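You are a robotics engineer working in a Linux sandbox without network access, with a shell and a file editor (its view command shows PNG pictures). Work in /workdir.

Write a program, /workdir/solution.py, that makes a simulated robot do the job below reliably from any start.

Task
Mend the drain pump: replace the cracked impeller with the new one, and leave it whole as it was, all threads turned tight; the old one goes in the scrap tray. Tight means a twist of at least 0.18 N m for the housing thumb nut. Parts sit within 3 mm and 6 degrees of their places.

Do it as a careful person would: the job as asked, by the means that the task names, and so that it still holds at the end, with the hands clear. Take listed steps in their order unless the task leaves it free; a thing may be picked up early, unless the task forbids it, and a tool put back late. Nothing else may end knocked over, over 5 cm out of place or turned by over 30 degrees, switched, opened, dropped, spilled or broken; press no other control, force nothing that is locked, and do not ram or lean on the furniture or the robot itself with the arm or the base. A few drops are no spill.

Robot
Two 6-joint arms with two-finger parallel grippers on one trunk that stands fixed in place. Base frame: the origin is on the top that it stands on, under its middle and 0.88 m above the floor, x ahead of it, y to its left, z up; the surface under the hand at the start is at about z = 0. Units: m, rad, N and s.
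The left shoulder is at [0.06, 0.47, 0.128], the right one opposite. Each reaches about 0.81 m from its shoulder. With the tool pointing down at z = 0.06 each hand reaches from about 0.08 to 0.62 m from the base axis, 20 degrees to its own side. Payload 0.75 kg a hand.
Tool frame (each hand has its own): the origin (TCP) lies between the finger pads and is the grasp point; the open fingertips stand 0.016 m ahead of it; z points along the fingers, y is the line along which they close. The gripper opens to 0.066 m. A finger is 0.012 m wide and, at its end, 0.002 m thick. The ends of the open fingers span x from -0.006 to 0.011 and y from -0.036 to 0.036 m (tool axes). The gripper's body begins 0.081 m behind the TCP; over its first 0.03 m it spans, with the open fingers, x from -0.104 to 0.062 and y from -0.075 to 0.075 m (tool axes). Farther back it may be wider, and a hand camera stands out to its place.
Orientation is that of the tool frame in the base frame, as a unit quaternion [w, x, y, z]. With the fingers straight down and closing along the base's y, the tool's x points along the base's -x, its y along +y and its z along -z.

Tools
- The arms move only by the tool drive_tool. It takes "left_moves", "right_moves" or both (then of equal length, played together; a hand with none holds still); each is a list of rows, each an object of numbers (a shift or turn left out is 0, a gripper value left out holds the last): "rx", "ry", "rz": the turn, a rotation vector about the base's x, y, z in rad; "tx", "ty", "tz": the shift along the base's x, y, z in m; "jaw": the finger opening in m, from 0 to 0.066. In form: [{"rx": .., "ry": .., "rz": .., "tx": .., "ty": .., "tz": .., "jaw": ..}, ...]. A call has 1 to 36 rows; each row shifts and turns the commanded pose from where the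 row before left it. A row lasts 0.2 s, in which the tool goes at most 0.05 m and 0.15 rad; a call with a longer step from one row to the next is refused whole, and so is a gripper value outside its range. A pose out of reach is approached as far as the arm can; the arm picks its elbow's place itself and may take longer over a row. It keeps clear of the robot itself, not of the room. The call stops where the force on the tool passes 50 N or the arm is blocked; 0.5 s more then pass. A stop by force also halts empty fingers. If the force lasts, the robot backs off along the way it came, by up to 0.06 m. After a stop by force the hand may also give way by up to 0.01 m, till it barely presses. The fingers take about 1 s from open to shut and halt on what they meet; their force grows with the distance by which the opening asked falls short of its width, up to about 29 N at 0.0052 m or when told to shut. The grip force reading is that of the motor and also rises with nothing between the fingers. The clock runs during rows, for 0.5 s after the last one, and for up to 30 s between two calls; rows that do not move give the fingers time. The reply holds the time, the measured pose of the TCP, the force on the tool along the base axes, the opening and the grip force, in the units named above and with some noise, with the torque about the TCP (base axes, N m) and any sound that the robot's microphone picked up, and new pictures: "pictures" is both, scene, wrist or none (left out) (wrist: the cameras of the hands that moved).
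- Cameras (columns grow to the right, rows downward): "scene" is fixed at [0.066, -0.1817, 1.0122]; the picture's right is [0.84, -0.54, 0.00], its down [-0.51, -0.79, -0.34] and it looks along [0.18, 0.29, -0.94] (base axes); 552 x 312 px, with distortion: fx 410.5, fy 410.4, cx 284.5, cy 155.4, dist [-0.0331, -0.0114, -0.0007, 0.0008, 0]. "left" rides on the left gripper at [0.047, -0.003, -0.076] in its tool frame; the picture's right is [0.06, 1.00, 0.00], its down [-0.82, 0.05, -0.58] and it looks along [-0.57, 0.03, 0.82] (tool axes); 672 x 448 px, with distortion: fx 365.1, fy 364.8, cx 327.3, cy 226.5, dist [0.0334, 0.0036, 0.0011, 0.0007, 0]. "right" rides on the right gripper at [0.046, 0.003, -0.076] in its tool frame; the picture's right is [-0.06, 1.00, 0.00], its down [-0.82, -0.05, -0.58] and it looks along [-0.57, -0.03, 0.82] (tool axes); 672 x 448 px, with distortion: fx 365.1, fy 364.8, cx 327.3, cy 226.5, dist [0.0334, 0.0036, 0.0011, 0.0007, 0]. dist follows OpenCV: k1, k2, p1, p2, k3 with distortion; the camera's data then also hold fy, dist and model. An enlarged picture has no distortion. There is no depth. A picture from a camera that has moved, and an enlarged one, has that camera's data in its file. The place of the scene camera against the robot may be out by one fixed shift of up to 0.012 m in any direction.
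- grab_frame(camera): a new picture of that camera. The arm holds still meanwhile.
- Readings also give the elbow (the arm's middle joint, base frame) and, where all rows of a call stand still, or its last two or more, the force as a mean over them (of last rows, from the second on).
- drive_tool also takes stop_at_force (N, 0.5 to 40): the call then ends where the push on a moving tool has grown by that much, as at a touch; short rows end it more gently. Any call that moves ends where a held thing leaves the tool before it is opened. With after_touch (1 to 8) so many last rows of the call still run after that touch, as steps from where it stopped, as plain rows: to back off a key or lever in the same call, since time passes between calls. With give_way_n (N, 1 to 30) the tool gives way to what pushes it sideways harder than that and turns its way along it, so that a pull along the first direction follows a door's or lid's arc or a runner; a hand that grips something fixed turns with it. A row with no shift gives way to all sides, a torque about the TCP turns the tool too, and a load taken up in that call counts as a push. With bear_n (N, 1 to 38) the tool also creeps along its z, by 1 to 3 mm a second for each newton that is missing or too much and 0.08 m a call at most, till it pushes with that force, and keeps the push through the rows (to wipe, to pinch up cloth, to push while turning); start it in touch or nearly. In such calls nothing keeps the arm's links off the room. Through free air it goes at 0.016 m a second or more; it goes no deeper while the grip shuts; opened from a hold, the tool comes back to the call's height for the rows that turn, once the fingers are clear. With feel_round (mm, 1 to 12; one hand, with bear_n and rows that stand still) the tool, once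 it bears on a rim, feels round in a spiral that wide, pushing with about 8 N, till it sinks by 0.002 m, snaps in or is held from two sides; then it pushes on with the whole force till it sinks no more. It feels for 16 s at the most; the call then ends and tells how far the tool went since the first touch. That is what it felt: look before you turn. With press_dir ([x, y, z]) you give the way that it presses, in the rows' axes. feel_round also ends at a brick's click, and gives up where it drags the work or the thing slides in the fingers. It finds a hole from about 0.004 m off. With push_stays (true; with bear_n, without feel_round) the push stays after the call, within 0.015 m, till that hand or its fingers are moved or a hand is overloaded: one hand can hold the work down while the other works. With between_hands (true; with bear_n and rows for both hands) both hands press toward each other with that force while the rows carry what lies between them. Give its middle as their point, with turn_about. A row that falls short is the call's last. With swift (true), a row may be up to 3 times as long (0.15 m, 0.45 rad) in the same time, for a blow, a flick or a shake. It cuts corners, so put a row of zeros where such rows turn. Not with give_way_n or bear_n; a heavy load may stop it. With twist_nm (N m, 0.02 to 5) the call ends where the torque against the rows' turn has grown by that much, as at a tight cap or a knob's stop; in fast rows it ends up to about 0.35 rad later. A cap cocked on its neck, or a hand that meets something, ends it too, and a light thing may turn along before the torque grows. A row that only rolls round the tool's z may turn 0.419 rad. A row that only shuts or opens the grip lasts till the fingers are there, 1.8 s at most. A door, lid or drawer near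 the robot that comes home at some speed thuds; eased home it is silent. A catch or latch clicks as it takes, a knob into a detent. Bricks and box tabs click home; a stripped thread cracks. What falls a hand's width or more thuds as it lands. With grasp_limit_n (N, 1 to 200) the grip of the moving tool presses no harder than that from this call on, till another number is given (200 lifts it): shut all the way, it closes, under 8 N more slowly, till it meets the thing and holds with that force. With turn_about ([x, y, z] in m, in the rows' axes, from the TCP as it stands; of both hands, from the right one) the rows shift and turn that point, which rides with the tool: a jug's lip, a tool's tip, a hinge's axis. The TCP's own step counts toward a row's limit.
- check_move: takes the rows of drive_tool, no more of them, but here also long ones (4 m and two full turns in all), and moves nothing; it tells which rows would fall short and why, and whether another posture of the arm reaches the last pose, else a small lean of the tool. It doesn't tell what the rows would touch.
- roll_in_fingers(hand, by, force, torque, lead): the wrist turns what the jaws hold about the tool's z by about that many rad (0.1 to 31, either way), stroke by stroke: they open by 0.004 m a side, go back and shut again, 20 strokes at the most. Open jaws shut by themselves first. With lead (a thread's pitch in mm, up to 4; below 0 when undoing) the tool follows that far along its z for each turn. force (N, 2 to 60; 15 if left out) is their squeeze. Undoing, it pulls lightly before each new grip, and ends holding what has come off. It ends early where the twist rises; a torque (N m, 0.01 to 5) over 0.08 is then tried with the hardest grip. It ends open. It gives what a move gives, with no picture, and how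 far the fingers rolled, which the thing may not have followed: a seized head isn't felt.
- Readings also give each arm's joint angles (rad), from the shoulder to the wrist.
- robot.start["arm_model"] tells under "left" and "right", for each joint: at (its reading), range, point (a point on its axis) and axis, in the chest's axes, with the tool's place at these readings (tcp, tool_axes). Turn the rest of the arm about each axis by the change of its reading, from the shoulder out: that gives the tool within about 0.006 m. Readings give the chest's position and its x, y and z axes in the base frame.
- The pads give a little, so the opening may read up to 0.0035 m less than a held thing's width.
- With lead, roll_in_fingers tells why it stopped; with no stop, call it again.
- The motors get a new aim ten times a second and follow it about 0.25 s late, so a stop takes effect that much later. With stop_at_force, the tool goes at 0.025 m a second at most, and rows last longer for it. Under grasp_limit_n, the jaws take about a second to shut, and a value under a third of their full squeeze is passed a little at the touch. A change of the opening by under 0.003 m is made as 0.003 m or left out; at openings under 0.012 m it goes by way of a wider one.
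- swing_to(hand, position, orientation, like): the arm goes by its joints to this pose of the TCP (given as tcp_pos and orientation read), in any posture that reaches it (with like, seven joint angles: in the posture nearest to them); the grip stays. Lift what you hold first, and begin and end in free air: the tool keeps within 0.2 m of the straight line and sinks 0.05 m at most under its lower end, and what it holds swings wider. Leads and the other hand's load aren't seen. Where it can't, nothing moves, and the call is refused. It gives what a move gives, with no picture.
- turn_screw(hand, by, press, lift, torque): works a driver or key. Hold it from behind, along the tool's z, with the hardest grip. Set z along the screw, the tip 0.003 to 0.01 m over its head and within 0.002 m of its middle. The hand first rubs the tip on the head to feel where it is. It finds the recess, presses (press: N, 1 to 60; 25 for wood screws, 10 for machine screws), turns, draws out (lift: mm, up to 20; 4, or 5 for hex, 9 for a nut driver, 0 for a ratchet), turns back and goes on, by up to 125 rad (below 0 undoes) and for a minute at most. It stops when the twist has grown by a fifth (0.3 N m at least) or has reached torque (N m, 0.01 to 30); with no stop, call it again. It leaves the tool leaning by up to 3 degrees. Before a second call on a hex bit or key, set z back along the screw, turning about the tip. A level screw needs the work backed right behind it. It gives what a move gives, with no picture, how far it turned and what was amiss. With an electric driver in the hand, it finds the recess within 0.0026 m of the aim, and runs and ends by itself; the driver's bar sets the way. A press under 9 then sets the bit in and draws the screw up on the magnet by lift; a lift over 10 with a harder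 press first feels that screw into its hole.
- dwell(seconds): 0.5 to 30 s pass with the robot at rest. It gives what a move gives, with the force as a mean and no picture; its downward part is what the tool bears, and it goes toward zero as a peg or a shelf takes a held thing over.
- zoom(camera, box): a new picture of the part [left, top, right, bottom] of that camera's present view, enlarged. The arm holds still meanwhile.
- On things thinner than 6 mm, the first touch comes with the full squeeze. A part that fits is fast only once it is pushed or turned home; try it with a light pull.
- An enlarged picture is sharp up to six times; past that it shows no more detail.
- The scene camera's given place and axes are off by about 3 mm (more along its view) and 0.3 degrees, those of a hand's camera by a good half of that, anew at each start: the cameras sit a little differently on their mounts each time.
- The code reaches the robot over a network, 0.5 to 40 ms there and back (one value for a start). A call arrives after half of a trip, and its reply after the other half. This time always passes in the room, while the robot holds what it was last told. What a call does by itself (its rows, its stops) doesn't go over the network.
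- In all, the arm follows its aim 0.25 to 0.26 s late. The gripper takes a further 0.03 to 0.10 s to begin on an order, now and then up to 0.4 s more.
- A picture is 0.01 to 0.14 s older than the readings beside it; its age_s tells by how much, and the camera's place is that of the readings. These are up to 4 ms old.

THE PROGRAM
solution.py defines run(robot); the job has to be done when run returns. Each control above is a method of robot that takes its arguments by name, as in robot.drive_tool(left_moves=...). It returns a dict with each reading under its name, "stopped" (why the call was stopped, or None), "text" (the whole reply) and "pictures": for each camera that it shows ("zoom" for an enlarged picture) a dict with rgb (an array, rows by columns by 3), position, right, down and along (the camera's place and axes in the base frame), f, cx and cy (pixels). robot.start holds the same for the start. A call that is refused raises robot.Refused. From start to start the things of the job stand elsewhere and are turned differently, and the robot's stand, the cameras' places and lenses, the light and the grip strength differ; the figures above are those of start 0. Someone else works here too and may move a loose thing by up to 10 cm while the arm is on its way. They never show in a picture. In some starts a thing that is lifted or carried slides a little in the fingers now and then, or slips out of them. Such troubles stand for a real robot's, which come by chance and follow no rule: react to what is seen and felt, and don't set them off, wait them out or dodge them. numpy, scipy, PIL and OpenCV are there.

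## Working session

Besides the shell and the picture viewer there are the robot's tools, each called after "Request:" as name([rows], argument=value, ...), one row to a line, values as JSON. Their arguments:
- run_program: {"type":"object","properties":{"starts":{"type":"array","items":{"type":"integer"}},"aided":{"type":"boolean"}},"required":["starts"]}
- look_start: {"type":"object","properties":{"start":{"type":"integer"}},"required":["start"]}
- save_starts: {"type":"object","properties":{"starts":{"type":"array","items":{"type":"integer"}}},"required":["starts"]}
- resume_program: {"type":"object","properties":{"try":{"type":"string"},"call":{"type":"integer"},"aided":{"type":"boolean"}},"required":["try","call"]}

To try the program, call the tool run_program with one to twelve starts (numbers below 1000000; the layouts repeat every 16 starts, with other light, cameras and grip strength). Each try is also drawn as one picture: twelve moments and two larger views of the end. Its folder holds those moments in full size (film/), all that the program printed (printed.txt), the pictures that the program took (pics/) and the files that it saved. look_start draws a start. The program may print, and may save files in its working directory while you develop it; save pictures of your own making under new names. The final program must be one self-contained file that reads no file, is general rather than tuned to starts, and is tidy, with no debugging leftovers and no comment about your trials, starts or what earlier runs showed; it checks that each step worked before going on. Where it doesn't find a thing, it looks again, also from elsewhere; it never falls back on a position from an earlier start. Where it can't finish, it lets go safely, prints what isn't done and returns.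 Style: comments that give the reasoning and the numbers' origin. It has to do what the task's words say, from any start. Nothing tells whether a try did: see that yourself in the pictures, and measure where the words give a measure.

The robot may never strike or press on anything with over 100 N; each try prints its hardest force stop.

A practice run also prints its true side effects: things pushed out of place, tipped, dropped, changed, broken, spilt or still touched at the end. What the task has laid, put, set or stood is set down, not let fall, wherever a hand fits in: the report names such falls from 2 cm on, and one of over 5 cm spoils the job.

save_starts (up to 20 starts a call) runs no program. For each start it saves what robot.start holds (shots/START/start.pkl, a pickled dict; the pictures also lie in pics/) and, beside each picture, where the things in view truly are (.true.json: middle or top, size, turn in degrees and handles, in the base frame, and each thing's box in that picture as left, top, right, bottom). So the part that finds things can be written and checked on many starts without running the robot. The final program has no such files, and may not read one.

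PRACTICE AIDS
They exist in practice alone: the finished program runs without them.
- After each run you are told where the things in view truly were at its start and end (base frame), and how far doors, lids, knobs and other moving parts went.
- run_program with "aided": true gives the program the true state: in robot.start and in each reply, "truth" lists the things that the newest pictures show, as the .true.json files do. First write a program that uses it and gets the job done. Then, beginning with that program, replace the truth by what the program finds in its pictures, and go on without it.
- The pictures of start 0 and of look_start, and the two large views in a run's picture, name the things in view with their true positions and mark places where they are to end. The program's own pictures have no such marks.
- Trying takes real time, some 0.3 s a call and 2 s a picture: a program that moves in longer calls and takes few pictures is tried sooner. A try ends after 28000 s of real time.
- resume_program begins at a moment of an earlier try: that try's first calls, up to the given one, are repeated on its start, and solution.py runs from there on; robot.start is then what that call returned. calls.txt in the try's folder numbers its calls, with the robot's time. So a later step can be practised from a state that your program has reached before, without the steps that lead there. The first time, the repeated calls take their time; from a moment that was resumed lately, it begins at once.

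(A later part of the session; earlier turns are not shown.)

View /tmp/m.png

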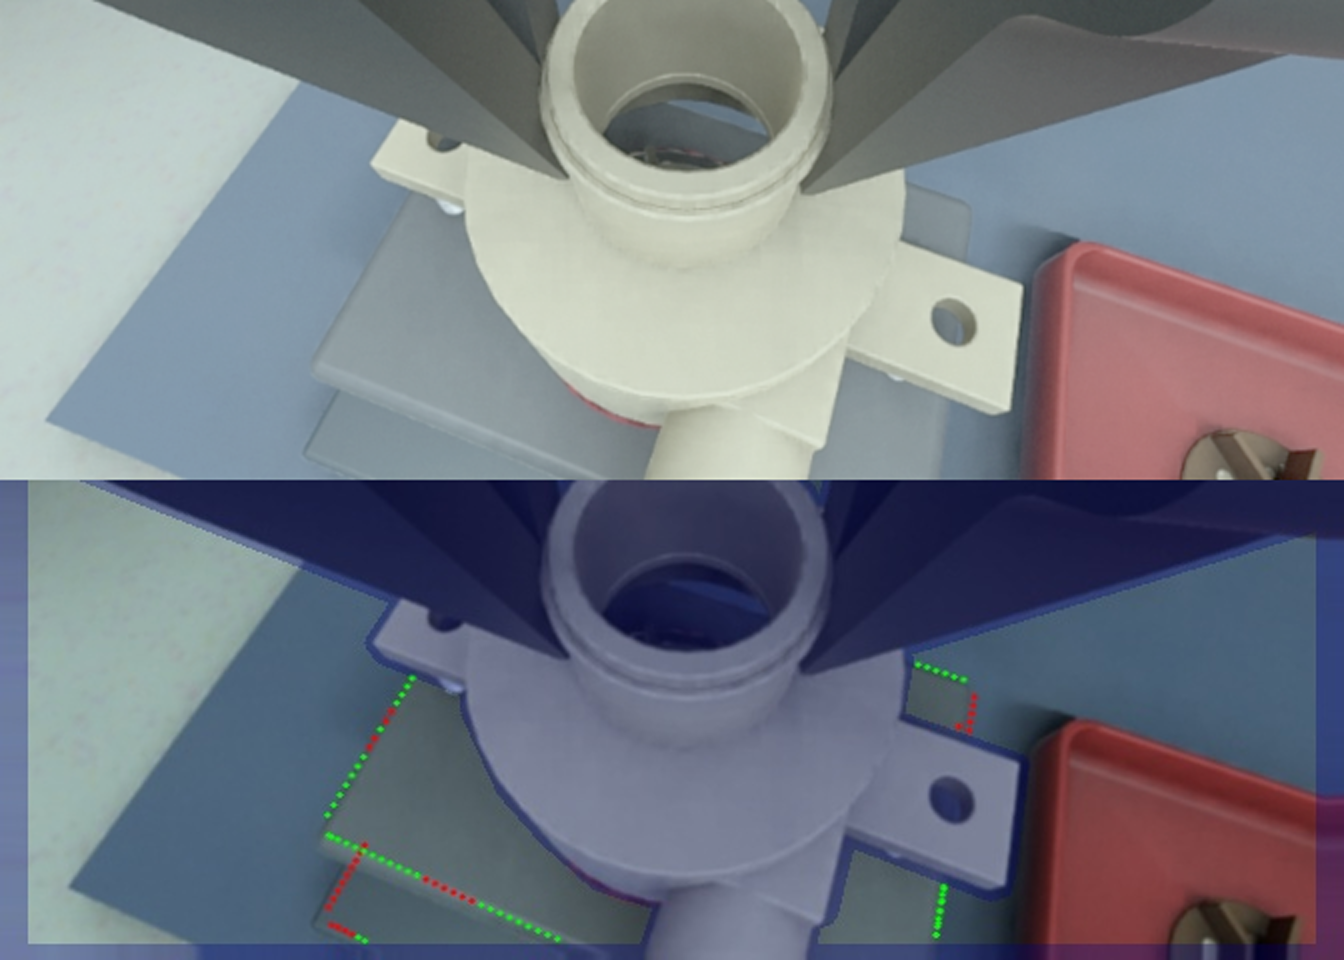

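```bash
cd /workdir && ls && wc -l src/* && cat src/a_head.py src/b_shapes.py
```

```text
build.py
dev
ed.py
go.py
mont.py
pics
runs
shots
solution.py
src
start0
tab.py
   84 src/a_head.py
  134 src/b_shapes.py
  200 src/c_vision.py
  282 src/d_arm.py
  187 src/e_bench.py
  259 src/f_job.py
 1146 total
"""Mend the drain pump: swap the cracked impeller for the new one and close the pump again.

The order of work: undo both thumb nuts, lift off the housing, pull the cracked impeller and lay it
in the scrap tray, push the new one home, put the housing back, and turn both nuts tight.

The hands lie some millimetres and degrees from where they are read, while the impeller and the
housing have about 1 mm of play on their pins. So all close work is steered by the hand cameras:
outline models of the parts are fitted to the edges in a picture, which places the hand against the
pump, and a part in the hand, to about 0.3 mm. No colours are used, as each camera has its own cast.

Poses are 4 x 4 matrices in the base frame. Lengths are in m, except in the shape models (mm).
"""
import copy
import itertools

import cv2
import numpy as np
from numpy.linalg import inv, norm
from scipy.optimize import least_squares
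from scipy.spatial.transform import Rotation

MM = 0.001
DEG = np.pi / 180
UP = np.array([0.0, 0.0, 1.0])


class Setback(Exception):
    """A step did not work out; it is worth another try."""


class GiveUp(Exception):
    """The job cannot be finished."""


# ---------------------------------------------------------------------------------------- poses

def pose(rotation, position):
    T = np.eye(4)
    T[:3, :3], T[:3, 3] = rotation, position
    return T


def shift(x=0.0, y=0.0, z=0.0):
    return pose(np.eye(3), (x, y, z))


def turn(x=0.0, y=0.0, z=0.0):
    """The rotation with this rotation vector."""
    return pose(cv2.Rodrigues(np.array([x, y, z], float))[0], 0)


def apply(T, points):
    return np.asarray(points) @ T[:3, :3].T + T[:3, 3]


def between(A, B):
    """The shift and the rotation vector, along the base axes, that lead from A to B."""
    return np.r_[B[:3, 3] - A[:3, 3], Rotation.from_matrix(B[:3, :3] @ A[:3, :3].T).as_rotvec()]


def moved(T, step):
    """The inverse of between: moved(A, between(A, B)) is B."""
    return pose((turn(*step[3:]) @ T)[:3, :3], T[:3, 3] + step[:3])


def unit(vectors):
    return vectors / (norm(vectors, axis=-1, keepdims=True) + 1e-12)


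def heading(vector):
    return np.arctan2(vector[1], vector[0])


def tilt(T):
    return np.arccos(np.clip(T[2, 2], -1, 1))


def upright(T):
    return shift(*T[:3, 3]) @ turn(z=heading(T[:3, 0]))


DOWN = turn(y=np.pi)  # fingers down, closing along y; the hand's camera then looks toward +x


# --------------------------------------------------------------------------------------- shapes

class Prism:
    """A prism over an anticlockwise polygon, given in mm. A shape model is a list of prisms.

    show names the edges that can be seen in pictures: t(op), b(ottom), s(ides). A solid prism is
    convex and hides what lies behind it. With rounding, it is the core of a body that is so much
    larger all round and whose edges show only against the background.
    """

    def __init__(self, corners, z0, z1, show="tbs", solid=True, rounding=0.0):
        ring = np.c_[corners, np.zeros(len(corners))] * MM
        low, high = z0 * MM * UP, z1 * MM * UP
        faces = unit(np.cross(np.roll(ring, -1, 0) - ring, UP))
        samples = []
        for a, b, face, last in zip(ring, np.roll(ring, -1, 0), faces, np.roll(faces, 1, 0)):
            edges = {"t": (a + high, b + high, UP), "b": (a + low, b + low, -UP),
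                     "s": (a + low, a + high, last)}
            for start, end, other in (edges[kind] for kind in show):
                count = int(np.ceil(norm(end - start) / (2 * MM)))
                sharp = not rounding and face @ other < 0.5
                samples += [np.r_[start + (end - start) * (k + 0.5) / count, unit(end - start),
                                  face, other, sharp] for k in range(count)]
        samples = np.array(samples).reshape(-1, 13)
        self.points, self.sharp, self.rounding = samples[:, :3], samples[:, 12] > 0, rounding * MM
        self.vectors = samples[:, 3:12].reshape(-1, 3, 3)  # along the edge; its two faces' normals
        self.solid = solid
        ring = ring[::max(1, len(ring) // 16)]  # 16 sides are enough for hiding things
        self.hull = np.vstack([ring + low, ring + high])
        self.normals = np.vstack([unit(np.cross(np.roll(ring, -1, 0) - ring, UP)), -UP, UP])
        self.anchors = np.vstack([ring, low, high])

    def placed(self, T):
        other = copy.copy(self)
        other.points, other.hull, other.anchors = (
            apply(T, p) for p in (self.points, self.hull, self.anchors))
        other.vectors, other.normals = (v @ T[:3, :3].T for v in (self.vectors, self.normals))
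        return other

    def edges(self, eye):
        """Points on the edges that face the eye, and the edges' directions there."""
        sight = eye - self.points
        facing = (np.einsum("ijk,ik->ij", self.vectors[:, 1:], sight) > 0).sum(1)
        seen = (facing == 1) | (facing == 2) & self.sharp
        points, vectors = self.points[seen], self.vectors[seen]
        if self.rounding:
            out = unit(np.cross(sight[seen], vectors[:, 0]))
            side = np.sign((out * vectors[:, 1:].sum(1)).sum(1, keepdims=True))
            points = points + self.rounding * side * out
        return points, vectors[:, 0]

    def heights(self, points):
        """How far each point lies outside each face."""
        return points @ self.normals.T - (self.normals * self.anchors).sum(1)

    def hides(self, points, eye):
        """Which of the points' lines of sight pass more than 0.3 mm deep through this prism."""
        room = -self.heights(points) - 0.3 * MM
        rate = (eye - points) @ self.normals.T + 1e-15
        crossing = room / rate
        return np.where(rate < 0, crossing, 0).max(1) < np.where(rate > 0, crossing, 1).min(1)


def cylinder(radius, z0, z1, show="tbs", solid=True):
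    angles = np.linspace(0, 2 * np.pi, max(16, int(3.2 * radius)), endpoint=False)
    return Prism(radius * np.c_[np.cos(angles), np.sin(angles)], z0, z1, show, solid)


def box(x0, x1, y0, y1, z0, z1, show="tbs", solid=True, rounding=0.0):
    r = rounding
    corners = [(x0 + r, y0 + r), (x1 - r, y0 + r), (x1 - r, y1 - r), (x0 + r, y1 - r)]
    return Prism(corners, z0 + r, z1 - r, show, solid, rounding)


def rounded(x, y, radius):
    """The corners of a rectangle that reaches to x and y each way and is rounded off."""
    angles = np.arange(11.25, 360, 22.5) * DEG
    circle = np.c_[np.cos(angles), np.sin(angles)]
    return radius * circle + np.sign(circle) * (x - radius, y - radius)


def knurl():
    """A thumb nut's rim of 18 trapezoid teeth."""
    angles = (20 * np.arange(18)[:, None] + [-7, -3, 3, 7]).ravel() * DEG
    radii = np.tile([12.05, 13.25, 13.25, 12.05], 18)
    return Prism(np.c_[radii * np.cos(angles), radii * np.sin(angles)], 4, 14, "tb", solid=False)


def placed(T, model):
    return [prism.placed(T) for prism in model]


def outline(model, T, eye, thin=1):
    """The visible edge points of a model at pose T (each thin-th), with the edges' directions."""
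    eye = apply(inv(T), eye)
    points, along = (np.vstack(x)[::thin] for x in zip(*(prism.edges(eye) for prism in model)))
    for prism in model:
        if prism.solid:
            seen = ~prism.hides(points, eye)
            points, along = points[seen], along[seen]
    return apply(T, points), along @ T[:3, :3].T


# The sizes are measured from close pictures of the parts. The pump's frame has its origin where the
# shaft meets the top of the motor's plate; the studs lie along y and the outlet points along -x.
# Each loose part has its origin in the middle of its underside.
BOARD_DROP, TABLE_DROP = 82 * MM, 94 * MM  # from the plate down to the work board and to the table
STUD_Y, STUD_TOP, SHAFT_TOP = 47 * MM, 17 * MM, 21.5 * MM
MOTOR = [
    box(-55, 55, -75, 75, -82, -64, "ts", rounding=2),  # foot
    box(-26, 54, -34, 34, -68, -25, ""),  # core and coil
    box(-38, 38, -58, 58, -7, 0, rounding=2),  # plate
    cylinder(26.3, 0, 3.4, "t"), cylinder(26.9, 0, 2.4, "t"),  # boss and its sealing ring
    cylinder(2.9, 7, 20.5, "ts"), cylinder(5.5, 5, 7),  # shaft and its washer
    Prism([(-29, -34), (-29, -26.7), (-36.4, -30.3)], 0, 0, "t", solid=False),  # painted arrow
    *(cylinder(2.9, 0, 15.8).placed(shift(y=y)) for y in (STUD_Y, -STUD_Y)),
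]
HOUSING = [
    cylinder(31, 0, 35.6), box(-10, 10, -57, 57, 0, 6.8),  # body and ears
    *(cylinder(3.6, 0, 6.8, solid=False, show="tb").placed(shift(y=y)) for y in (STUD_Y, -STUD_Y)),
    cylinder(16, 35.6, 54, "bs"), cylinder(16.9, 55, 57, "s"),  # neck and its bead
    cylinder(16, 50, 61.8, "t"), cylinder(13, 50, 61.8, "t", solid=False),  # its rim
    box(-26, -10, -29, -10, 9, 29, ""),  # root of the outlet
    *placed(shift(0, -18.6 * MM, 19 * MM) @ turn(y=-np.pi / 2),  # outlet
            [cylinder(10, 30, 63, "s"), cylinder(10, 0, 71.6, "t"),
             cylinder(7.8, 60, 71.6, "t", solid=False)]),
]
NUT = [knurl(), cylinder(12.2, 4, 14, ""), cylinder(13.2, 4, 14, "s", solid=False),
       cylinder(8, 0, 4, "bs"), cylinder(3.36, 0, 14, "tb", solid=False)]  # collar and hole
IMPELLER = [cylinder(21.1, 0, 1.3), cylinder(6.55, 1.3, 22.4, "ts"),  # disc, hub and six vanes
            *(box(5, 20.6, -0.96, 0.96, 1.3, 11.7, "ts").placed(turn(z=(30 + 60 * k) * DEG))
              for k in range(6))]
TRAY = [Prism(rounded(50, 60, 10), 23, 25, "t"), Prism(rounded(47.3, 57.3, 7.3), 4, 25, "t", False),
        Prism(rounded(47.5, 57.5, 8), 2, 20, "b", False, rounding=2)]
```

```bash
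cd /workdir && cat src/c_vision.py src/d_arm.py
```

```text
# --------------------------------------------------------------------------------------- vision

GOOD_FIT = 0.52  # a right fit finds edges under 0.65 to 0.95 of an outline, a wrong one under 0.4


class View:
    """A picture without distortion, with the pose T of its camera and a mask of usable pixels."""

    def __init__(self, picture):
        self.f = np.array([picture["f"], picture.get("fy", picture["f"])])
        self.middle = np.array([picture["cx"], picture["cy"]])
        rgb = np.ascontiguousarray(picture["rgb"])
        if picture.get("dist") is not None:
            K = np.vstack([np.c_[np.diag(self.f), self.middle], UP])
            maps = cv2.initUndistortRectifyMap(K, np.array(picture["dist"], float), None, K,
                                               rgb.shape[1::-1], cv2.CV_32FC1)
            rgb = cv2.remap(rgb, *maps, cv2.INTER_CUBIC, borderMode=cv2.BORDER_REPLICATE)
        axes = np.array([picture["right"], picture["down"], picture["along"]]).T
        self.T = pose(Rotation.from_matrix(axes).as_matrix(), picture["position"])
        self.size = np.array(rgb.shape[1::-1])
        # The square root gives edges in the shade about the weight of those in the light.
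        self.image = cv2.GaussianBlur(16 * np.sqrt(rgb.astype(np.float32) + 4), (0, 0), 0.7)
        self.mask = np.zeros(rgb.shape[:2], np.uint8)
        self.mask[8:-8, 14:-14] = 1  # undistorting smears the border
        self.responses = {}

    def pixels(self, points):
        local = (np.asarray(points) - self.T[:3, 3]) @ self.T[:3, :3]
        return local[..., :2] / np.maximum(local[..., 2:], 5 * MM) * self.f + self.middle

    def scale(self, point):
        """Pixels per metre at this point."""
        return self.f[0] / max((point - self.T[:3, 3]) @ self.T[:3, 2], 0.02)

    def at_height(self, pixel, z):
        ray = self.T[:3, :3] @ np.r_[(pixel - self.middle) / self.f, 1]
        return self.T[:3, 3] + ray * (z - self.T[2, 3]) / ray[2]

    def usable(self, pixels):
        column, row = np.clip(pixels, 0, self.size - 1).astype(int).T
        return self.mask[row, column] > 0

    def plain(self, pixels):
        """For each pixel, whether all round it is in view, and whether no edge runs there.

        Grain and soft shadows change a picture by less than 10 within 7 pixels.
        """
        smooth = cv2.GaussianBlur(self.image, (0, 0), 1.5)
        contrast = cv2.morphologyEx(smooth, cv2.MORPH_GRADIENT, np.ones((7, 7))).max(2)
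        column, row = np.clip(pixels, 0, self.size - 1).astype(int).transpose(2, 0, 1)
        return cv2.erode(self.mask, np.ones((15, 15)))[row, column] > 0, contrast[row, column] < 10

    def cover(self, points):
        """Leave out the convex body with these corners, and 4 pixels round it."""
        hull = cv2.convexHull(self.pixels(points).round().astype(np.int32))
        cv2.fillPoly(self.mask, [hull], 0)
        cv2.polylines(self.mask, [hull], True, 0, 8)
        self.responses = {}

    def across(self, points, along):
        """The pixels of edge points, and the directions across the edges in the picture."""
        pixels = self.pixels(points)
        tangent = unit(self.pixels(points + 0.1 * MM * along) - pixels)
        return pixels, tangent[:, ::-1] * [-1, 1]

    def nearest_edges(self, pixels, across, span):
        """For each pixel, the offset of the best edge within span, and its strength (0: none)."""
        offsets = np.arange(-span - 1, span + 1.1, 0.5)
        lines = pixels[:, None] + offsets[:, None] * across[:, None]
        profile = 0
        for side in (-1.5, 0, 1.5):  # three lines side by side even out the grain
            x, y = (lines + side * across[:, None, ::-1] * [1, -1]).astype(np.float32).T
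            profile = profile + cv2.remap(self.image, x.T, y.T, cv2.INTER_LINEAR,
                                          borderMode=cv2.BORDER_REPLICATE) / 3
        slope = np.sqrt(((profile[:, 2:] - profile[:, :-2]) ** 2).mean(2))
        before, here, after, offsets = slope[:, :-2], slope[:, 1:-1], slope[:, 2:], offsets[2:-2]
        peak = (here > before) & (here >= after) & (here > 2)  # grain stays under 2 a pixel
        merit = peak * np.sqrt(here) * np.exp(-(offsets / span) ** 2)
        best = np.arange(len(pixels)), merit.argmax(1)
        a, b, c = before[best], here[best], after[best]
        vertex = np.clip(0.5 * (a - c) / (a - 2 * b + c - 1e-9), -0.5, 0.5)
        return offsets[best[1]] + 0.5 * vertex, b * peak[best]

    def response(self, shrink):
        """How clearly an edge runs across each of 8 directions, in a picture so many times smaller."""
        if not self.responses:
            smooth = cv2.GaussianBlur(self.image, (0, 0), 0.7)
            dx, dy = (cv2.Sobel(smooth, -1, k, 1 - k, scale=1 / 8) for k in (1, 0))
            slopes = np.array([np.sqrt(((dx * np.cos(a) + dy * np.sin(a)) ** 2).mean(2))
                               for a in np.arange(8) * np.pi / 8], np.float32)
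            slopes /= slopes.max(0) + 4  # so that strong edges do not drown faint ones
            self.responses[0] = (slopes - np.roll(slopes, 4, 0)) * self.mask
        if shrink not in self.responses:
            self.responses[shrink] = np.array([cv2.GaussianBlur(r, (0, 0), shrink)[::shrink, ::shrink]
                                               for r in self.responses[0]])
        return self.responses[shrink]


def search(view, model, guesses, span, grain):
    """Slide each guessed pose by up to span, at its height, to where its outline meets most edges.

    grain is how far the outline may lie off the edges. Returns (merit, pose) pairs, best first.
    """
    found = []
    for T in guesses:
        scale = view.scale(T[:3, 3])
        shrink = max(1, round(grain * scale))
        reach = int(np.ceil(span * scale / shrink))
        pixels, across = view.across(*outline(model, T, view.T[:3, 3], thin=2))
        seen = (abs(pixels - view.size / 2) < view.size / 2 + reach * shrink).all(1)
        if seen.sum() < 20:
            continue
        column, row = (pixels[seen] / shrink).round().astype(int).T + reach + 1
        direction = (heading(across[seen].T) * 8 / np.pi).round().astype(int) % 8
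        padded = np.pad(view.response(shrink), [(0, 0)] + [(2 * reach + 1, 2 * reach + 2)] * 2)
        windows = np.lib.stride_tricks.sliding_window_view(padded, (2 * reach + 1,) * 2, (1, 2))
        merit = sum(windows[index] for index in zip(direction, row, column)) / len(pixels)
        slide = (np.array(np.unravel_index(merit.argmax(), merit.shape))[::-1] - reach) * shrink
        place = view.at_height(view.pixels(T[:3, 3]) + slide, T[2, 3])
        found.append((merit.max() * np.hypot(1.5, shrink), pose(T[:3, :3], place)))
    return sorted(found, key=lambda entry: -entry[0])


def refine(view, model, T, level, spans):
    """Pull a model's outline onto the nearest edges by robust Gauss-Newton steps."""
    free = [0, 1, 2, 5] if level else list(range(6))
    damping = np.diag(np.array([1e3] * 3 + [10] * 3)[free])
    for span in spans:
        points, along = outline(model, T, view.T[:3, 3])
        pixels, across = view.across(points, along)
        seen = view.usable(pixels)
        if seen.sum() < 40:
            return 0.0, T
        local, pixels, across = apply(inv(T), points[seen]), pixels[seen], across[seen]
        offset, strength = view.nearest_edges(pixels, across, span)
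        edges = pixels + offset[:, None] * across
        rates = np.array([((view.pixels(points[seen] + 1e-6 * axis) - pixels) * across).sum(1)
                          for axis in np.eye(3)]).T / 1e-6
        J = np.c_[rates, np.cross(points[seen] - T[:3, 3], rates)][:, free]
        for _ in range(5):
            miss = ((edges - view.pixels(apply(T, local))) * across).sum(1)
            weighted = J.T * (strength / (strength + 6) / (1 + (4 * miss / span) ** 2))
            step = np.zeros(6)
            step[free] = np.linalg.solve(weighted @ J + damping, weighted @ miss)
            T = moved(T, step)
    return np.mean((abs(miss) < 1) & (strength > 0)), T


def fit(view, model, guesses, level=False):
    """The best fit near the guessed poses: the share of the outline that lies on edges, and the pose.

    With level, the tilt stays as guessed.
    """
    fits = [refine(view, model, T, level, (8, 6, 4, 3, 2, 2)) for T in guesses]
    for a, b, c in ((1, 1, 1), (-1, -1, 1), (1, -1, -1), (-1, 1, -1)):
        # An outline can catch on a neighbouring edge, so shake it by 1% in depth and 1.5 degrees.
        T = max(fits, key=lambda entry: entry[0])[1]
        shake = np.r_[0.01 * c * (T[:3, 3] - view.T[:3, 3]), 0.02 * np.array([a, b, 0]) * (not level)]
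        fits.append(refine(view, model, moved(T, shake), level, (6, 4, 3, 2, 2)))
    return max(fits, key=lambda entry: entry[0])


# One finger in the tool frame with the grip shut (mm): three of its edges, and its corners.
FINGER_EDGES = MM * np.array([[(-0.6, 0, 16.3), (-17.3, 4.6, -30)],
                              [(-0.6, -0.1, 16.3), (9.1, -0.1, 16.3)],
                              [(9.1, 2.5, 16.3), (18.6, 21.8, -30)]])
FINGER_HULLS = [MM * np.array(corners) for corners in (
    [(-0.6, 0, 16.3), (9.1, 0, 16.3), (9.1, 2.5, 16.3), (22.7, 30, -50), (-33.5, 9, -75)],
    [(22.7, 30, -50), (30, 60, -60), (-30, 60, -75), (-33.5, 9, -75)])]


def on_fingers(points, opening):
    """These points of the finger model, on each of the two fingers."""
    return [(points + [0, opening / 2, 0]) * [1, side, 1] for side in (1, -1)]


def find_mount(view, mount, opening):
    """Correct a camera's pose on its hand, which is up to 4 mm off, by where it sees the fingers."""
    ends = np.vstack(on_fingers(FINGER_EDGES, opening))
    points = np.linspace(ends[:, 0], ends[:, 1], 18)[1:-1].reshape(-1, 3)
    along = np.tile(unit(ends[:, 1] - ends[:, 0]), (16, 1))

    def seen_after(step):
        view.T = moved(mount, step)
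        return view.across(points, along)

    def misses(step, edges, across):
        return np.r_[((edges - seen_after(step)[0]) * across).sum(1), 300 * step]

    grid = itertools.product(*(np.linspace(-4 * MM, 4 * MM, count) for count in (9, 11, 5)))
    step = max((np.r_[offset, 0, 0, 0] for offset in grid),
               key=lambda s: np.minimum(view.nearest_edges(*seen_after(s), 2)[1], 25).mean())
    for span in (8, 4, 2):
        pixels, across = seen_after(step)
        offset, strength = view.nearest_edges(pixels, across, span)
        found = pixels + offset[:, None] * across, across * (strength > 6)[:, None]
        step = least_squares(misses, step, args=found, loss="soft_l1", f_scale=0.5, x_scale=MM).x
    return moved(mount, step)


# ----------------------------------------------------------------------------------------- arms

JOINTS = [0, 1, 3, 4, 5, 6]  # of the seven joint readings, the third is not used
# Shoulder and elbow stick, then slip by 1 to 4 mm at the hand; the wrist joints hardly do. So the
# last millimetres are made by the wrist alone, with the shoulder's lift if the height is off.
WRIST, WRIST_AND_LIFT = [3, 4, 5], [1, 3, 4, 5]
# How far (rad) the command leads each joint while it creeps forward (first row) and backward, with
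# the hand 0.37 m from the shoulder, and the change per metre of reach. Each move corrects these.
LEAD = np.array([[4, 3, 0, 1, -6, 6], [-4, -18, -19, -1, -7, -4]]) / 1000
LEAD_PER_REACH = np.array([[0, -25, 0, 0, 0, 0], [0, -95, -25, 0, 0, 0]]) / 1000
ROW_KEYS = ("tx", "ty", "tz", "rx", "ry", "rz")
WIDE_OPEN = 0.066


class Arm:
    """One arm with its gripper and camera. Its moves aim at true poses, not at read ones."""

    def __init__(self, robot, name):
        self.robot, self.name, self.side = robot, name, 1 if name == "left" else -1
        model = robot.start["arm_model"][name]
        self.axes = unit(np.array(model["axis"], float)[JOINTS])
        self.pivots, self.zero, self.limits = (
            np.array(model[key], float)[JOINTS] for key in ("point", "at", "range"))
        self.tool = pose(Rotation.from_matrix(np.array(model["tool_axes"]).T).as_matrix(), model["tcp"])
        chest = robot.start["chest position"]
        self.pivots, self.tool = self.pivots + chest, shift(*chest) @ self.tool
        self.error = np.zeros(6)  # from the read pose to the true one; see correction
        self.held, self.hold = None, np.eye(4)  # the part in the fingers; its pose in the tool frame
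        self.lead, self.sounds = LEAD.copy(), ""
        self.read(robot.start)
        self.command = self.q + self.leads(self.q).mean(0)  # the joint angles the motors aim at
        self.lens = View(robot.start["pictures"][name])
        self.mount = find_mount(self.lens, inv(self.reading) @ self.lens.T, self.opening)

    # Kinematics

    def forward(self, q):
        """The tool's pose and its Jacobian at these joint angles."""
        T, axes, pivots = np.eye(4), [], []
        for axis, pivot, angle in zip(self.axes, self.pivots, q - self.zero):
            axes.append(T[:3, :3] @ axis)
            pivots.append(apply(T, pivot))
            T = T @ shift(*pivot) @ turn(*axis * angle) @ shift(*-pivot)
        T = T @ self.tool
        return T, np.c_[np.cross(axes, T[:3, 3] - np.array(pivots)), axes].T

    def solve(self, target, q):
        """The joint angles for a read pose, in the posture of q."""
        for _ in range(40):
            T, J = self.forward(q)
            step = np.linalg.solve(J, between(T, target))
            q = q + step * min(1, 0.3 / (abs(step[:5]).max() + 1e-12))
            if abs(step).max() < 1e-5:
                break
        return np.r_[q[:5], (q[5] + np.pi) % (2 * np.pi) - np.pi]

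    def stretch(self, target):
        """The distance from the shoulder to the wrist, which is 0.2 m behind the TCP."""
        return norm(apply(self.as_read(target), -0.2 * UP) - self.pivots[1])

    def reaches(self, target):
        """Whether the arm works well there: elbow bent (straight, it spans 0.606 m), no joint at a stop."""
        if self.stretch(target) > 0.590:
            return False
        goal = self.as_read(target)
        q = self.solve(goal, self.q)
        return (norm(between(self.forward(q)[0], goal)) < MM
                and (q > self.limits[:, 0] + 0.05).all() and (q < self.limits[:, 1] - 0.05).all())

    def drawn_in(self, target):
        """The pose, moved toward the shoulder at its height as far as is needed to reach it."""
        inward = unit(self.pivots[1, :2] - target[:2, 3])
        for _ in range(200):
            if self.stretch(target) > 0.597:
                target = shift(*inward * MM) @ target
        return target

    # True and read poses

    def correction(self, T):
        """The reading's error near T. Its rotation arises in the arm, so it swings round with it."""
        swing = turn(z=heading(T[:3, 3] - self.pivots[1]))
        return np.r_[self.error[:3], apply(swing, self.error[3:])]

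    def as_read(self, target):
        return moved(target, -self.correction(target))

    @property
    def pose(self):
        return moved(self.reading, self.correction(self.reading))

    def is_at(self, true_pose):
        step = between(self.reading, true_pose)
        swing = turn(z=-heading(true_pose[:3, 3] - self.pivots[1]))
        self.error = np.r_[step[:3], apply(swing, step[3:])]

    def off(self, target):
        """What is left of the way to a pose of the hand, measured at the underside of what it holds."""
        return between(self.pose @ self.hold, target @ self.hold)

    # Motion

    def read(self, reply):
        w, x, y, z = reply[self.name + "_orientation"]
        self.reading = pose(Rotation.from_quat([x, y, z, w]).as_matrix(), reply[self.name + "_tcp_pos"])
        # The pose is read more finely than the joints are.
        self.q = self.solve(self.reading, np.array(reply[self.name + "_joint angles"])[JOINTS])
        self.opening = reply[self.name + "_gripper_width"]
        self.push, self.twist = reply[self.name + "_ft_force"][2], reply[self.name + "_wrist_torque"][2]
        self.sounds += " ".join(line for line in reply["text"].splitlines() if line.startswith("heard"))

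    def leads(self, q):
        reach = norm(self.forward(q)[0][:2, 3] - self.pivots[1, :2])
        return self.lead + LEAD_PER_REACH * (reach - 0.37)

    def rows_to(self, command, pace=0.03, spin=0.13, ease=False):
        """Rows that take the motors' aim to these joint angles, the TCP along a straight line."""
        start, first, last = self.command, self.forward(self.command)[0], self.forward(command)[0]
        line = last[:3, 3] - first[:3, 3]
        way = [self.forward(q)[0] for q in np.linspace(start, command, 5)]
        angle = 4 * max(norm(between(A, B)[3:]) for A, B in zip(way, way[1:]))
        count = int(max(norm(line) / pace, angle / spin)) + 1
        shares = np.cumsum([1] * (count - 1) + ([0.6, 0.3, 0.1] if ease else [1])) / count
        rows, T = [], first
        for share in shares:
            rotation = self.forward(start + share * (command - start))[0][:3, :3]
            # The robot rounds rows to four places; do the same, so as not to lose track of its aim.
            step = between(T, pose(rotation, first[:3, 3] + share * line)).round(4)
            rows.append(dict(zip(ROW_KEYS, step.tolist())))
            T = moved(T, step)
        self.command = self.solve(T, command)
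        return rows

    def drive(self, rows):
        for first in range(0, len(rows), 36):
            reply = self.robot.drive_tool(**{self.name + "_moves": rows[first:first + 36]})
            self.read(reply)
            if reply["stopped"]:
                self.read(self.robot.dwell(seconds=1))  # fingers that have lost their hold shut
            lost = self.held and self.opening < self.held.width - 8 * MM
            if reply["stopped"] or lost:
                self.command = self.q + self.leads(self.q).mean(0)
                why = f"the {self.held.name} slipped out" if lost else reply["stopped"]
                if lost:
                    self.forget_held()
                raise Setback(why)

    def go(self, target, joints=None, pace=0.03, jaw=None, touching=False):
        """Move to a true pose in one go, leading each joint by what its friction takes.

        With joints, only these move, and the tilt that comes of it is let be.
        """
        goal = self.as_read(self.drawn_in(target))
        before, J = self.q, self.forward(self.q)[1]
        if joints is None:
            way = between(self.reading, goal)
            q = self.solve(goal, before)
            first, last = (np.linalg.solve(j, way) for j in (J, self.forward(q)[1]))
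            first[5] = last[5] = q[5] - before[5]  # the roll may take the long way round
        else:
            way = between(self.reading @ self.hold, goal @ self.hold)
            J[:3] += np.cross(J[3:].T, self.reading[:3, :3] @ self.hold[:3, 3]).T
            kept = [0, 1, 5] if joints == WRIST else [0, 1, 2, 5]
            first = last = np.zeros(6)
            last[joints] = np.linalg.solve(J[np.ix_(kept, joints)], way[kept])
            q = before + last

        def led(angles, motion):
            forward, backward = self.leads(angles)
            return angles + (forward + backward + (forward - backward) * np.clip(motion / 0.002, -1, 1)) / 2

        rows = self.rows_to(led(before, first))
        rows += self.rows_to(led(q, last), pace, ease=abs(q - before).max() > 0.02)
        if jaw is not None:
            rows[0]["jaw"] = jaw
        self.drive(rows)
        if not touching:
            gain = np.where(abs(self.q - before) < 0.002, 0.7, 0.4)  # more for a joint that stuck
            share = np.where([last > 0, last < 0], 1, 0.2) * (abs(last) > 0.003)
            share[:, 3:5] = 1  # these two have next to no play, so both directions are as one
            self.lead += gain * share * np.clip(q - self.q, -0.01, 0.01)

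    def steer(self, aim, tolerance, tries=8):
        """Move until the hand is within tolerance of the pose that aim() gives after each move."""
        target = aim()
        for _ in range(tries):
            off = abs(self.off(target))
            sideways, level = norm(off[:2]), norm(off[3:5]) < 1.5 * DEG
            at_height = off[2] < max(tolerance, 1.5 * MM)
            if sideways < tolerance and at_height and level and off[5] < 15 * tolerance:
                return
            if sideways > 4 * MM or off[2] > 5 * MM or not level:
                self.go(target)
            else:
                self.go(target, WRIST if at_height else WRIST_AND_LIFT)
            target = aim()
        if norm(self.off(target)[:3]) > 4 * MM + tolerance:
            raise Setback("the hand does not get to its place")

    def lower(self, target, joints=None):
        """Sink toward a pose in short steps. Tells whether something stopped the hand above it.

        Friction alone can hold up a short step, or read as a push; a touch does both.
        """
        step = 3 * MM
        for _ in range(40):
            left = -self.off(target)[2]
            if left < MM:
                return False
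            self.go(shift(z=left - step) @ target, joints, pace=3 * MM, touching=True)
            stuck = left + self.off(target)[2] < 0.2 * step
            if stuck and step > 3 * MM and (self.push > 7 or step > 10 * MM):
                return True
            step = step + 2 * MM if stuck else 3 * MM
        return True

    def pull(self, limit):
        """Raise the hand by 25 mm, off any pin. Give up where it trails its aim by limit (1 mm is 1 N)."""
        start = self.pose
        for rise in np.arange(6 * MM, 25 * MM + limit, 6 * MM):
            self.go(shift(z=rise) @ start, pace=4 * MM, touching=True)
            risen = self.pose[2, 3] - start[2, 3]
            if risen > 22 * MM:
                return True
            if rise - risen > limit:
                break
        self.go(start, touching=True)
        return False

    def slack(self):
        """Rows that take the strain off the joints, so that the hand neither creeps nor lunges."""
        return self.rows_to(self.q + self.leads(self.q).mean(0))

    def roll_to(self, angle):
        """Rows that roll the last joint to this angle; a pure roll may go at 0.419 rad a row."""
        angle = np.clip(angle, *self.limits[5] * 0.995)
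        return self.rows_to(np.r_[self.command[:5], angle], spin=0.4)

    def mean_twist(self):
        """The torque about the vertical, from four readings: one alone has 0.03 N m of noise."""
        readings = [self.twist]
        for _ in range(3):
            self.read(self.robot.dwell(seconds=0.5))
            readings.append(self.twist)
        return np.mean(readings)

    # Gripper and camera

    def grip(self, part):
        self.drive(self.slack() + [{"jaw": 0.0}, {}])
        if abs(self.opening - part.width) > 3.5 * MM:
            self.drive([{"jaw": part.width + 12 * MM}])
            raise Setback(f"the fingers did not close on the {part.name}")
        self.held, self.hold = part, inv(self.pose) @ part.pose

    def release(self, gap=12 * MM):
        self.drive(self.slack())
        self.forget_held()
        self.drive([{"jaw": min(self.opening + gap, WIDE_OPEN)}, {}])

    def forget_held(self):
        self.held.pose = self.pose @ self.hold
        self.held, self.hold = None, np.eye(4)

    def look(self, at=None, width=None):
        """A picture from the hand, without the fingers; enlarged to this width round a point, if given."""
        if at is None:
            view = View(self.robot.grab_frame(camera=self.name)["pictures"][self.name])
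        else:
            lens = self.lens
            lens.T = self.pose @ self.mount
            half = lens.size / 2 * np.clip(max(width, 0.075) * lens.scale(at) / lens.size[0], 1 / 6, 0.9)
            middle = np.clip(lens.pixels(at), half, lens.size - 1 - half)
            corners = np.r_[middle - half, middle + half].round().astype(int).tolist()
            view = View(self.robot.zoom(camera=self.name, box=corners)["pictures"]["zoom"])
        view.T = self.pose @ self.mount
        for hull in FINGER_HULLS:
            for corners in on_fingers(hull, self.opening):
                view.cover(apply(self.pose, corners))
        return view
```

```bash
cd /workdir && cat src/e_bench.py
```

```text
# ---------------------------------------------------------------------------------------- bench

TIPS = np.array([3, 0, 16.3]) * MM  # the middle of the fingers' ends in the tool frame
CELL = 5 * MM
CELLS = np.stack(np.mgrid[0.10:0.55:CELL, -0.40:0.48:CELL], -1)  # the bench within the arms' reach


def hand_at(point, yaw=0.0, lean=0.0):
    """The hand's pose with the fingertips at a point and the camera looking toward yaw."""
    return shift(*point) @ turn(z=yaw) @ turn(y=lean) @ DOWN @ shift(*-TIPS)


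def wrapped(angle, period=2 * np.pi):
    return (angle + period / 2) % period - period / 2


class Part:
    """A thing of the job, which looks the same after each turn by period (degrees).

    A part of the pump has a seat in the pump's frame. It is gripped with the fingertips so high over
    its underside (tips), the opening then reads width, and at the pump the hand looks toward facing.
    """

    def __init__(self, name, model, period, seat=None, tips=None, width=None, facing=None):
        self.name, self.model, self.period = name, model, period * DEG
        self.seat, self.tips, self.width, self.facing = seat, tips, width, facing
        self.corners = np.vstack([prism.hull for prism in model])
        self.radius = norm(self.corners[:, :2], axis=1).max()
        self.pose = None  # where it was last seen
        self.fitted = self.lost = False  # whether it is on the pump; whether it has left its pose

    def middle(self, T):
        return apply(T, (self.corners.min(0) + self.corners.max(0)) / 2)

    def turns(self, grain):
        """Turns about its axis through one period, in steps that move its rim by about grain."""
        count = int(np.ceil(self.period * self.radius / grain))
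        return [turn(z=wrapped(self.period * k / count, self.period)) for k in range(count)]


class Bench:
    """The two arms, and what they have seen of the things on the bench."""

    def __init__(self, robot):
        self.arms = self.left, self.right = Arm(robot, "left"), Arm(robot, "right")
        self.busy = self.right  # the arm that is over the bench
        # The fingers pass between a nut and the housing only while they close along the pump's x;
        # from the outer side, the camera has the whole pump in view. The housing is held so that
        # both of its ears and, past them, two opposite corners of the plate are in view.
        self.nuts = [Part(f"{name} thumb nut", NUT, 20, shift(0, side * STUD_Y, 7 * MM),
                          6 * MM, 24 * MM, -side * 90 * DEG)
                     for name, side in (("left", 1), ("right", -1))]
        self.housing = Part("housing", HOUSING, 360, np.eye(4), 42 * MM, 31 * MM, 18 * DEG)
        self.old, self.new = (Part(f"{name} impeller", IMPELLER, 60, shift(z=7 * MM), 16 * MM, 12 * MM)
                              for name in ("cracked", "new"))
        self.parts = [*self.nuts, self.housing, self.old, self.new]
        for part in self.parts:
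            part.fitted = part is not self.new
        self.pump, self.tray = Part("pump", self.pump_model(), 360), Part("scrap tray", TRAY, 180)
        self.board = 0.008  # the height of the work board, to 0.01 m until the pump is found
        self.bare = np.zeros(CELLS.shape[:2], bool)

    def pump_model(self):
        """The pump as it stands. Nuts and impellers turn, so they only hide what is behind them."""
        model = MOTOR + HOUSING * self.housing.fitted
        return model + [cylinder(part.radius / MM + 0.5, 0, 21, "").placed(part.seat)
                        for part in self.parts if part.fitted and part is not self.housing]

    # Moving about

    def rise(self, arm):
        """Go straight up to where the hand and its load clear the pump, which is 0.144 m high."""
        missing = self.board + 0.19 - arm.pose[2, 3]
        if missing > 0.07:  # far out, the arm has to draw in as it rises; not so near the bench
            arm.go(shift(z=0.05) @ arm.pose)
            missing = self.board + 0.19 - arm.pose[2, 3]
        if missing > 5 * MM:
            arm.go(shift(z=missing) @ arm.pose)

    def withdraw(self, arm):
        self.rise(arm)
        arm.go(hand_at((0.27, 0.38 * arm.side, 0.22)))

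    def travel(self, arm, target, jaw=None):
        """Go to a pose over the top of all things, once the other arm has made way."""
        if self.busy is not arm:
            self.withdraw(self.busy)
            self.busy = arm
        way = between(arm.pose, target)
        if norm(way[:2]) > 15 * MM or norm(way[3:]) > 25 * DEG:
            self.rise(arm)
            if target[2, 3] < self.board + 0.18:
                arm.go(shift(z=self.board + 0.19 - target[2, 3]) @ target, jaw=jaw)
        arm.go(target, jaw=jaw)

    # Looking

    def sight_pump(self, arm, level=False):
        """Learn the hand's true pose from how it sees the pump; with level, all but its tilt."""
        view, model = arm.look(), self.pump_model()
        if arm.held:
            arm.held.pose = arm.pose @ arm.hold
        for part in self.parts:
            if not part.fitted and part.pose is not None and part.pose[2, 3] > self.board + 0.05:
                for prism in part.model:
                    view.cover(apply(part.pose, prism.hull))
        guesses = [self.pump.pose @ turn(z=yaw * DEG) for yaw in range(-6, 7, 2)]
        guesses = [T for _, T in search(view, model, guesses, 25 * MM, MM)[:2]]
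        score, T = fit(view, model, [self.pump.pose] + guesses, level)
        if score < GOOD_FIT:
            raise Setback("the pump is not clearly seen")
        arm.is_at(self.pump.pose @ inv(T) @ arm.pose)

    def recognise(self, arm, part, guesses, span):
        """Look closely for a part within span of the guessed poses, and note its pose if it is there."""
        view = arm.look(part.middle(guesses[0]), 3 * (part.radius + span))
        grain = part.radius / 25
        guesses = [T @ spin for T in guesses for spin in part.turns(3 * grain)
                   if abs(heading(spin[:, 0])) < 31 * DEG]
        guesses = [T for _, T in search(view, part.model, guesses, span, grain)[:6]]
        score, T = fit(view, part.model, guesses) if guesses else (0, None)
        if score > GOOD_FIT:
            part.pose, part.lost = T, False
        return score > GOOD_FIT

    def look_round(self, near):
        """Yield an arm and its view from each of the places that overlook the bench, nearest first."""
        places = [(0.12, 0.06), (0.13, 0.20), (0.18, 0.33), (0.13, -0.12), (0.16, -0.27),
                  (0.29, 0.08), (0.29, 0.20), (0.30, 0.33), (0.28, -0.08), (0.28, -0.24)]
        # The clear part of a view, between the fingers, lies about 0.1 m ahead of the hand.
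        for x, y in sorted(places, key=lambda place: norm(near[:2] - place - (0.1, 0))):
            arm = self.left if y > 0 else self.right
            self.travel(arm, hand_at((x, y, 0.26)), WIDE_OPEN)
            view = arm.look()
            seen, plain = view.plain(view.pixels(np.insert(CELLS, 2, self.board, axis=2)))
            self.bare[seen] = plain[seen]
            yield arm, view

    def candidates(self, view, part):
        """The three places in a view that look most like a part, other than those of known things."""
        grain = max(part.radius / 20, MM)
        anchors = CELLS[8::16, 8::16].reshape(-1, 2)  # over 8 cm, the outline changes little
        guesses = [shift(x, y, self.board - part.corners[:, 2].min()) @ spin
                   for x, y in anchors for spin in part.turns(5 * grain)]
        guesses = [T for _, T in search(view, part.model, guesses, 45 * MM, grain)[:40]]
        known = [other for other in (self.pump, *self.parts) if other is not part and other.pose is not None]
        taken = [(other.pose, 0.8 * other.radius) for other in known]
        for _, T in search(view, part.model, guesses, 10 * MM, grain / 2):
            if len(taken) < len(known) + 3 and all(norm((T - U)[:2, 3]) > r for U, r in taken):
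                taken.append((T, part.radius))
                yield T

    def find(self, part, near):
        for arm, view in self.look_round(np.asarray(near)):
            for T in self.candidates(view, part):
                # A small part may hang over the board's edge, tilted by up to 30 degrees.
                tilts = [turn(0.45 * np.cos(a), 0.45 * np.sin(a)) for a in np.arange(8) * np.pi / 4]
                guesses = [T] + [T @ R for R in tilts if part.radius < 30 * MM]
                if self.recognise(arm, part, guesses, 15 * MM):
                    return arm
        raise GiveUp(f"the {part.name} is nowhere to be seen")

    def find_pump(self):
        """Place the pump in the base frame, from two sightings 0.17 m apart.

        The hand's read position is good to a few millimetres, its read orientation is not. So the
        pump's heading is taken from the line between the two positions.
        """
        self.find(self.pump, near=(0.2, 0.05))
        self.pump.pose = upright(self.pump.pose)
        seen, read = [], []
        for point, yaw in (((-0.09, -0.03, 0.12), 20 * DEG), ((0, 0.11, 0.12), -90 * DEG)):
            self.travel(self.left, self.pump.pose @ hand_at(point, yaw))
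            self.sight_pump(self.left)
            hand = inv(self.pump.pose) @ self.left.pose
            seen.append(hand[:3, 3])
            read.append(self.left.reading[:3, 3])
        yaw = heading(read[1] - read[0]) - heading(seen[1] - seen[0])
        self.pump.pose = shift(*np.mean(read, 0)) @ turn(z=yaw) @ shift(*-np.mean(seen, 0))
        self.left.is_at(self.pump.pose @ hand)
        self.board = self.pump.pose[2, 3] - BOARD_DROP
        self.travel(self.right, self.pump.pose @ hand_at((-0.02, -0.12, 0.12), 80 * DEG))
        self.sight_pump(self.right)
        for part in self.parts:
            if part.fitted:
                part.pose = self.pump.pose @ part.seat
```

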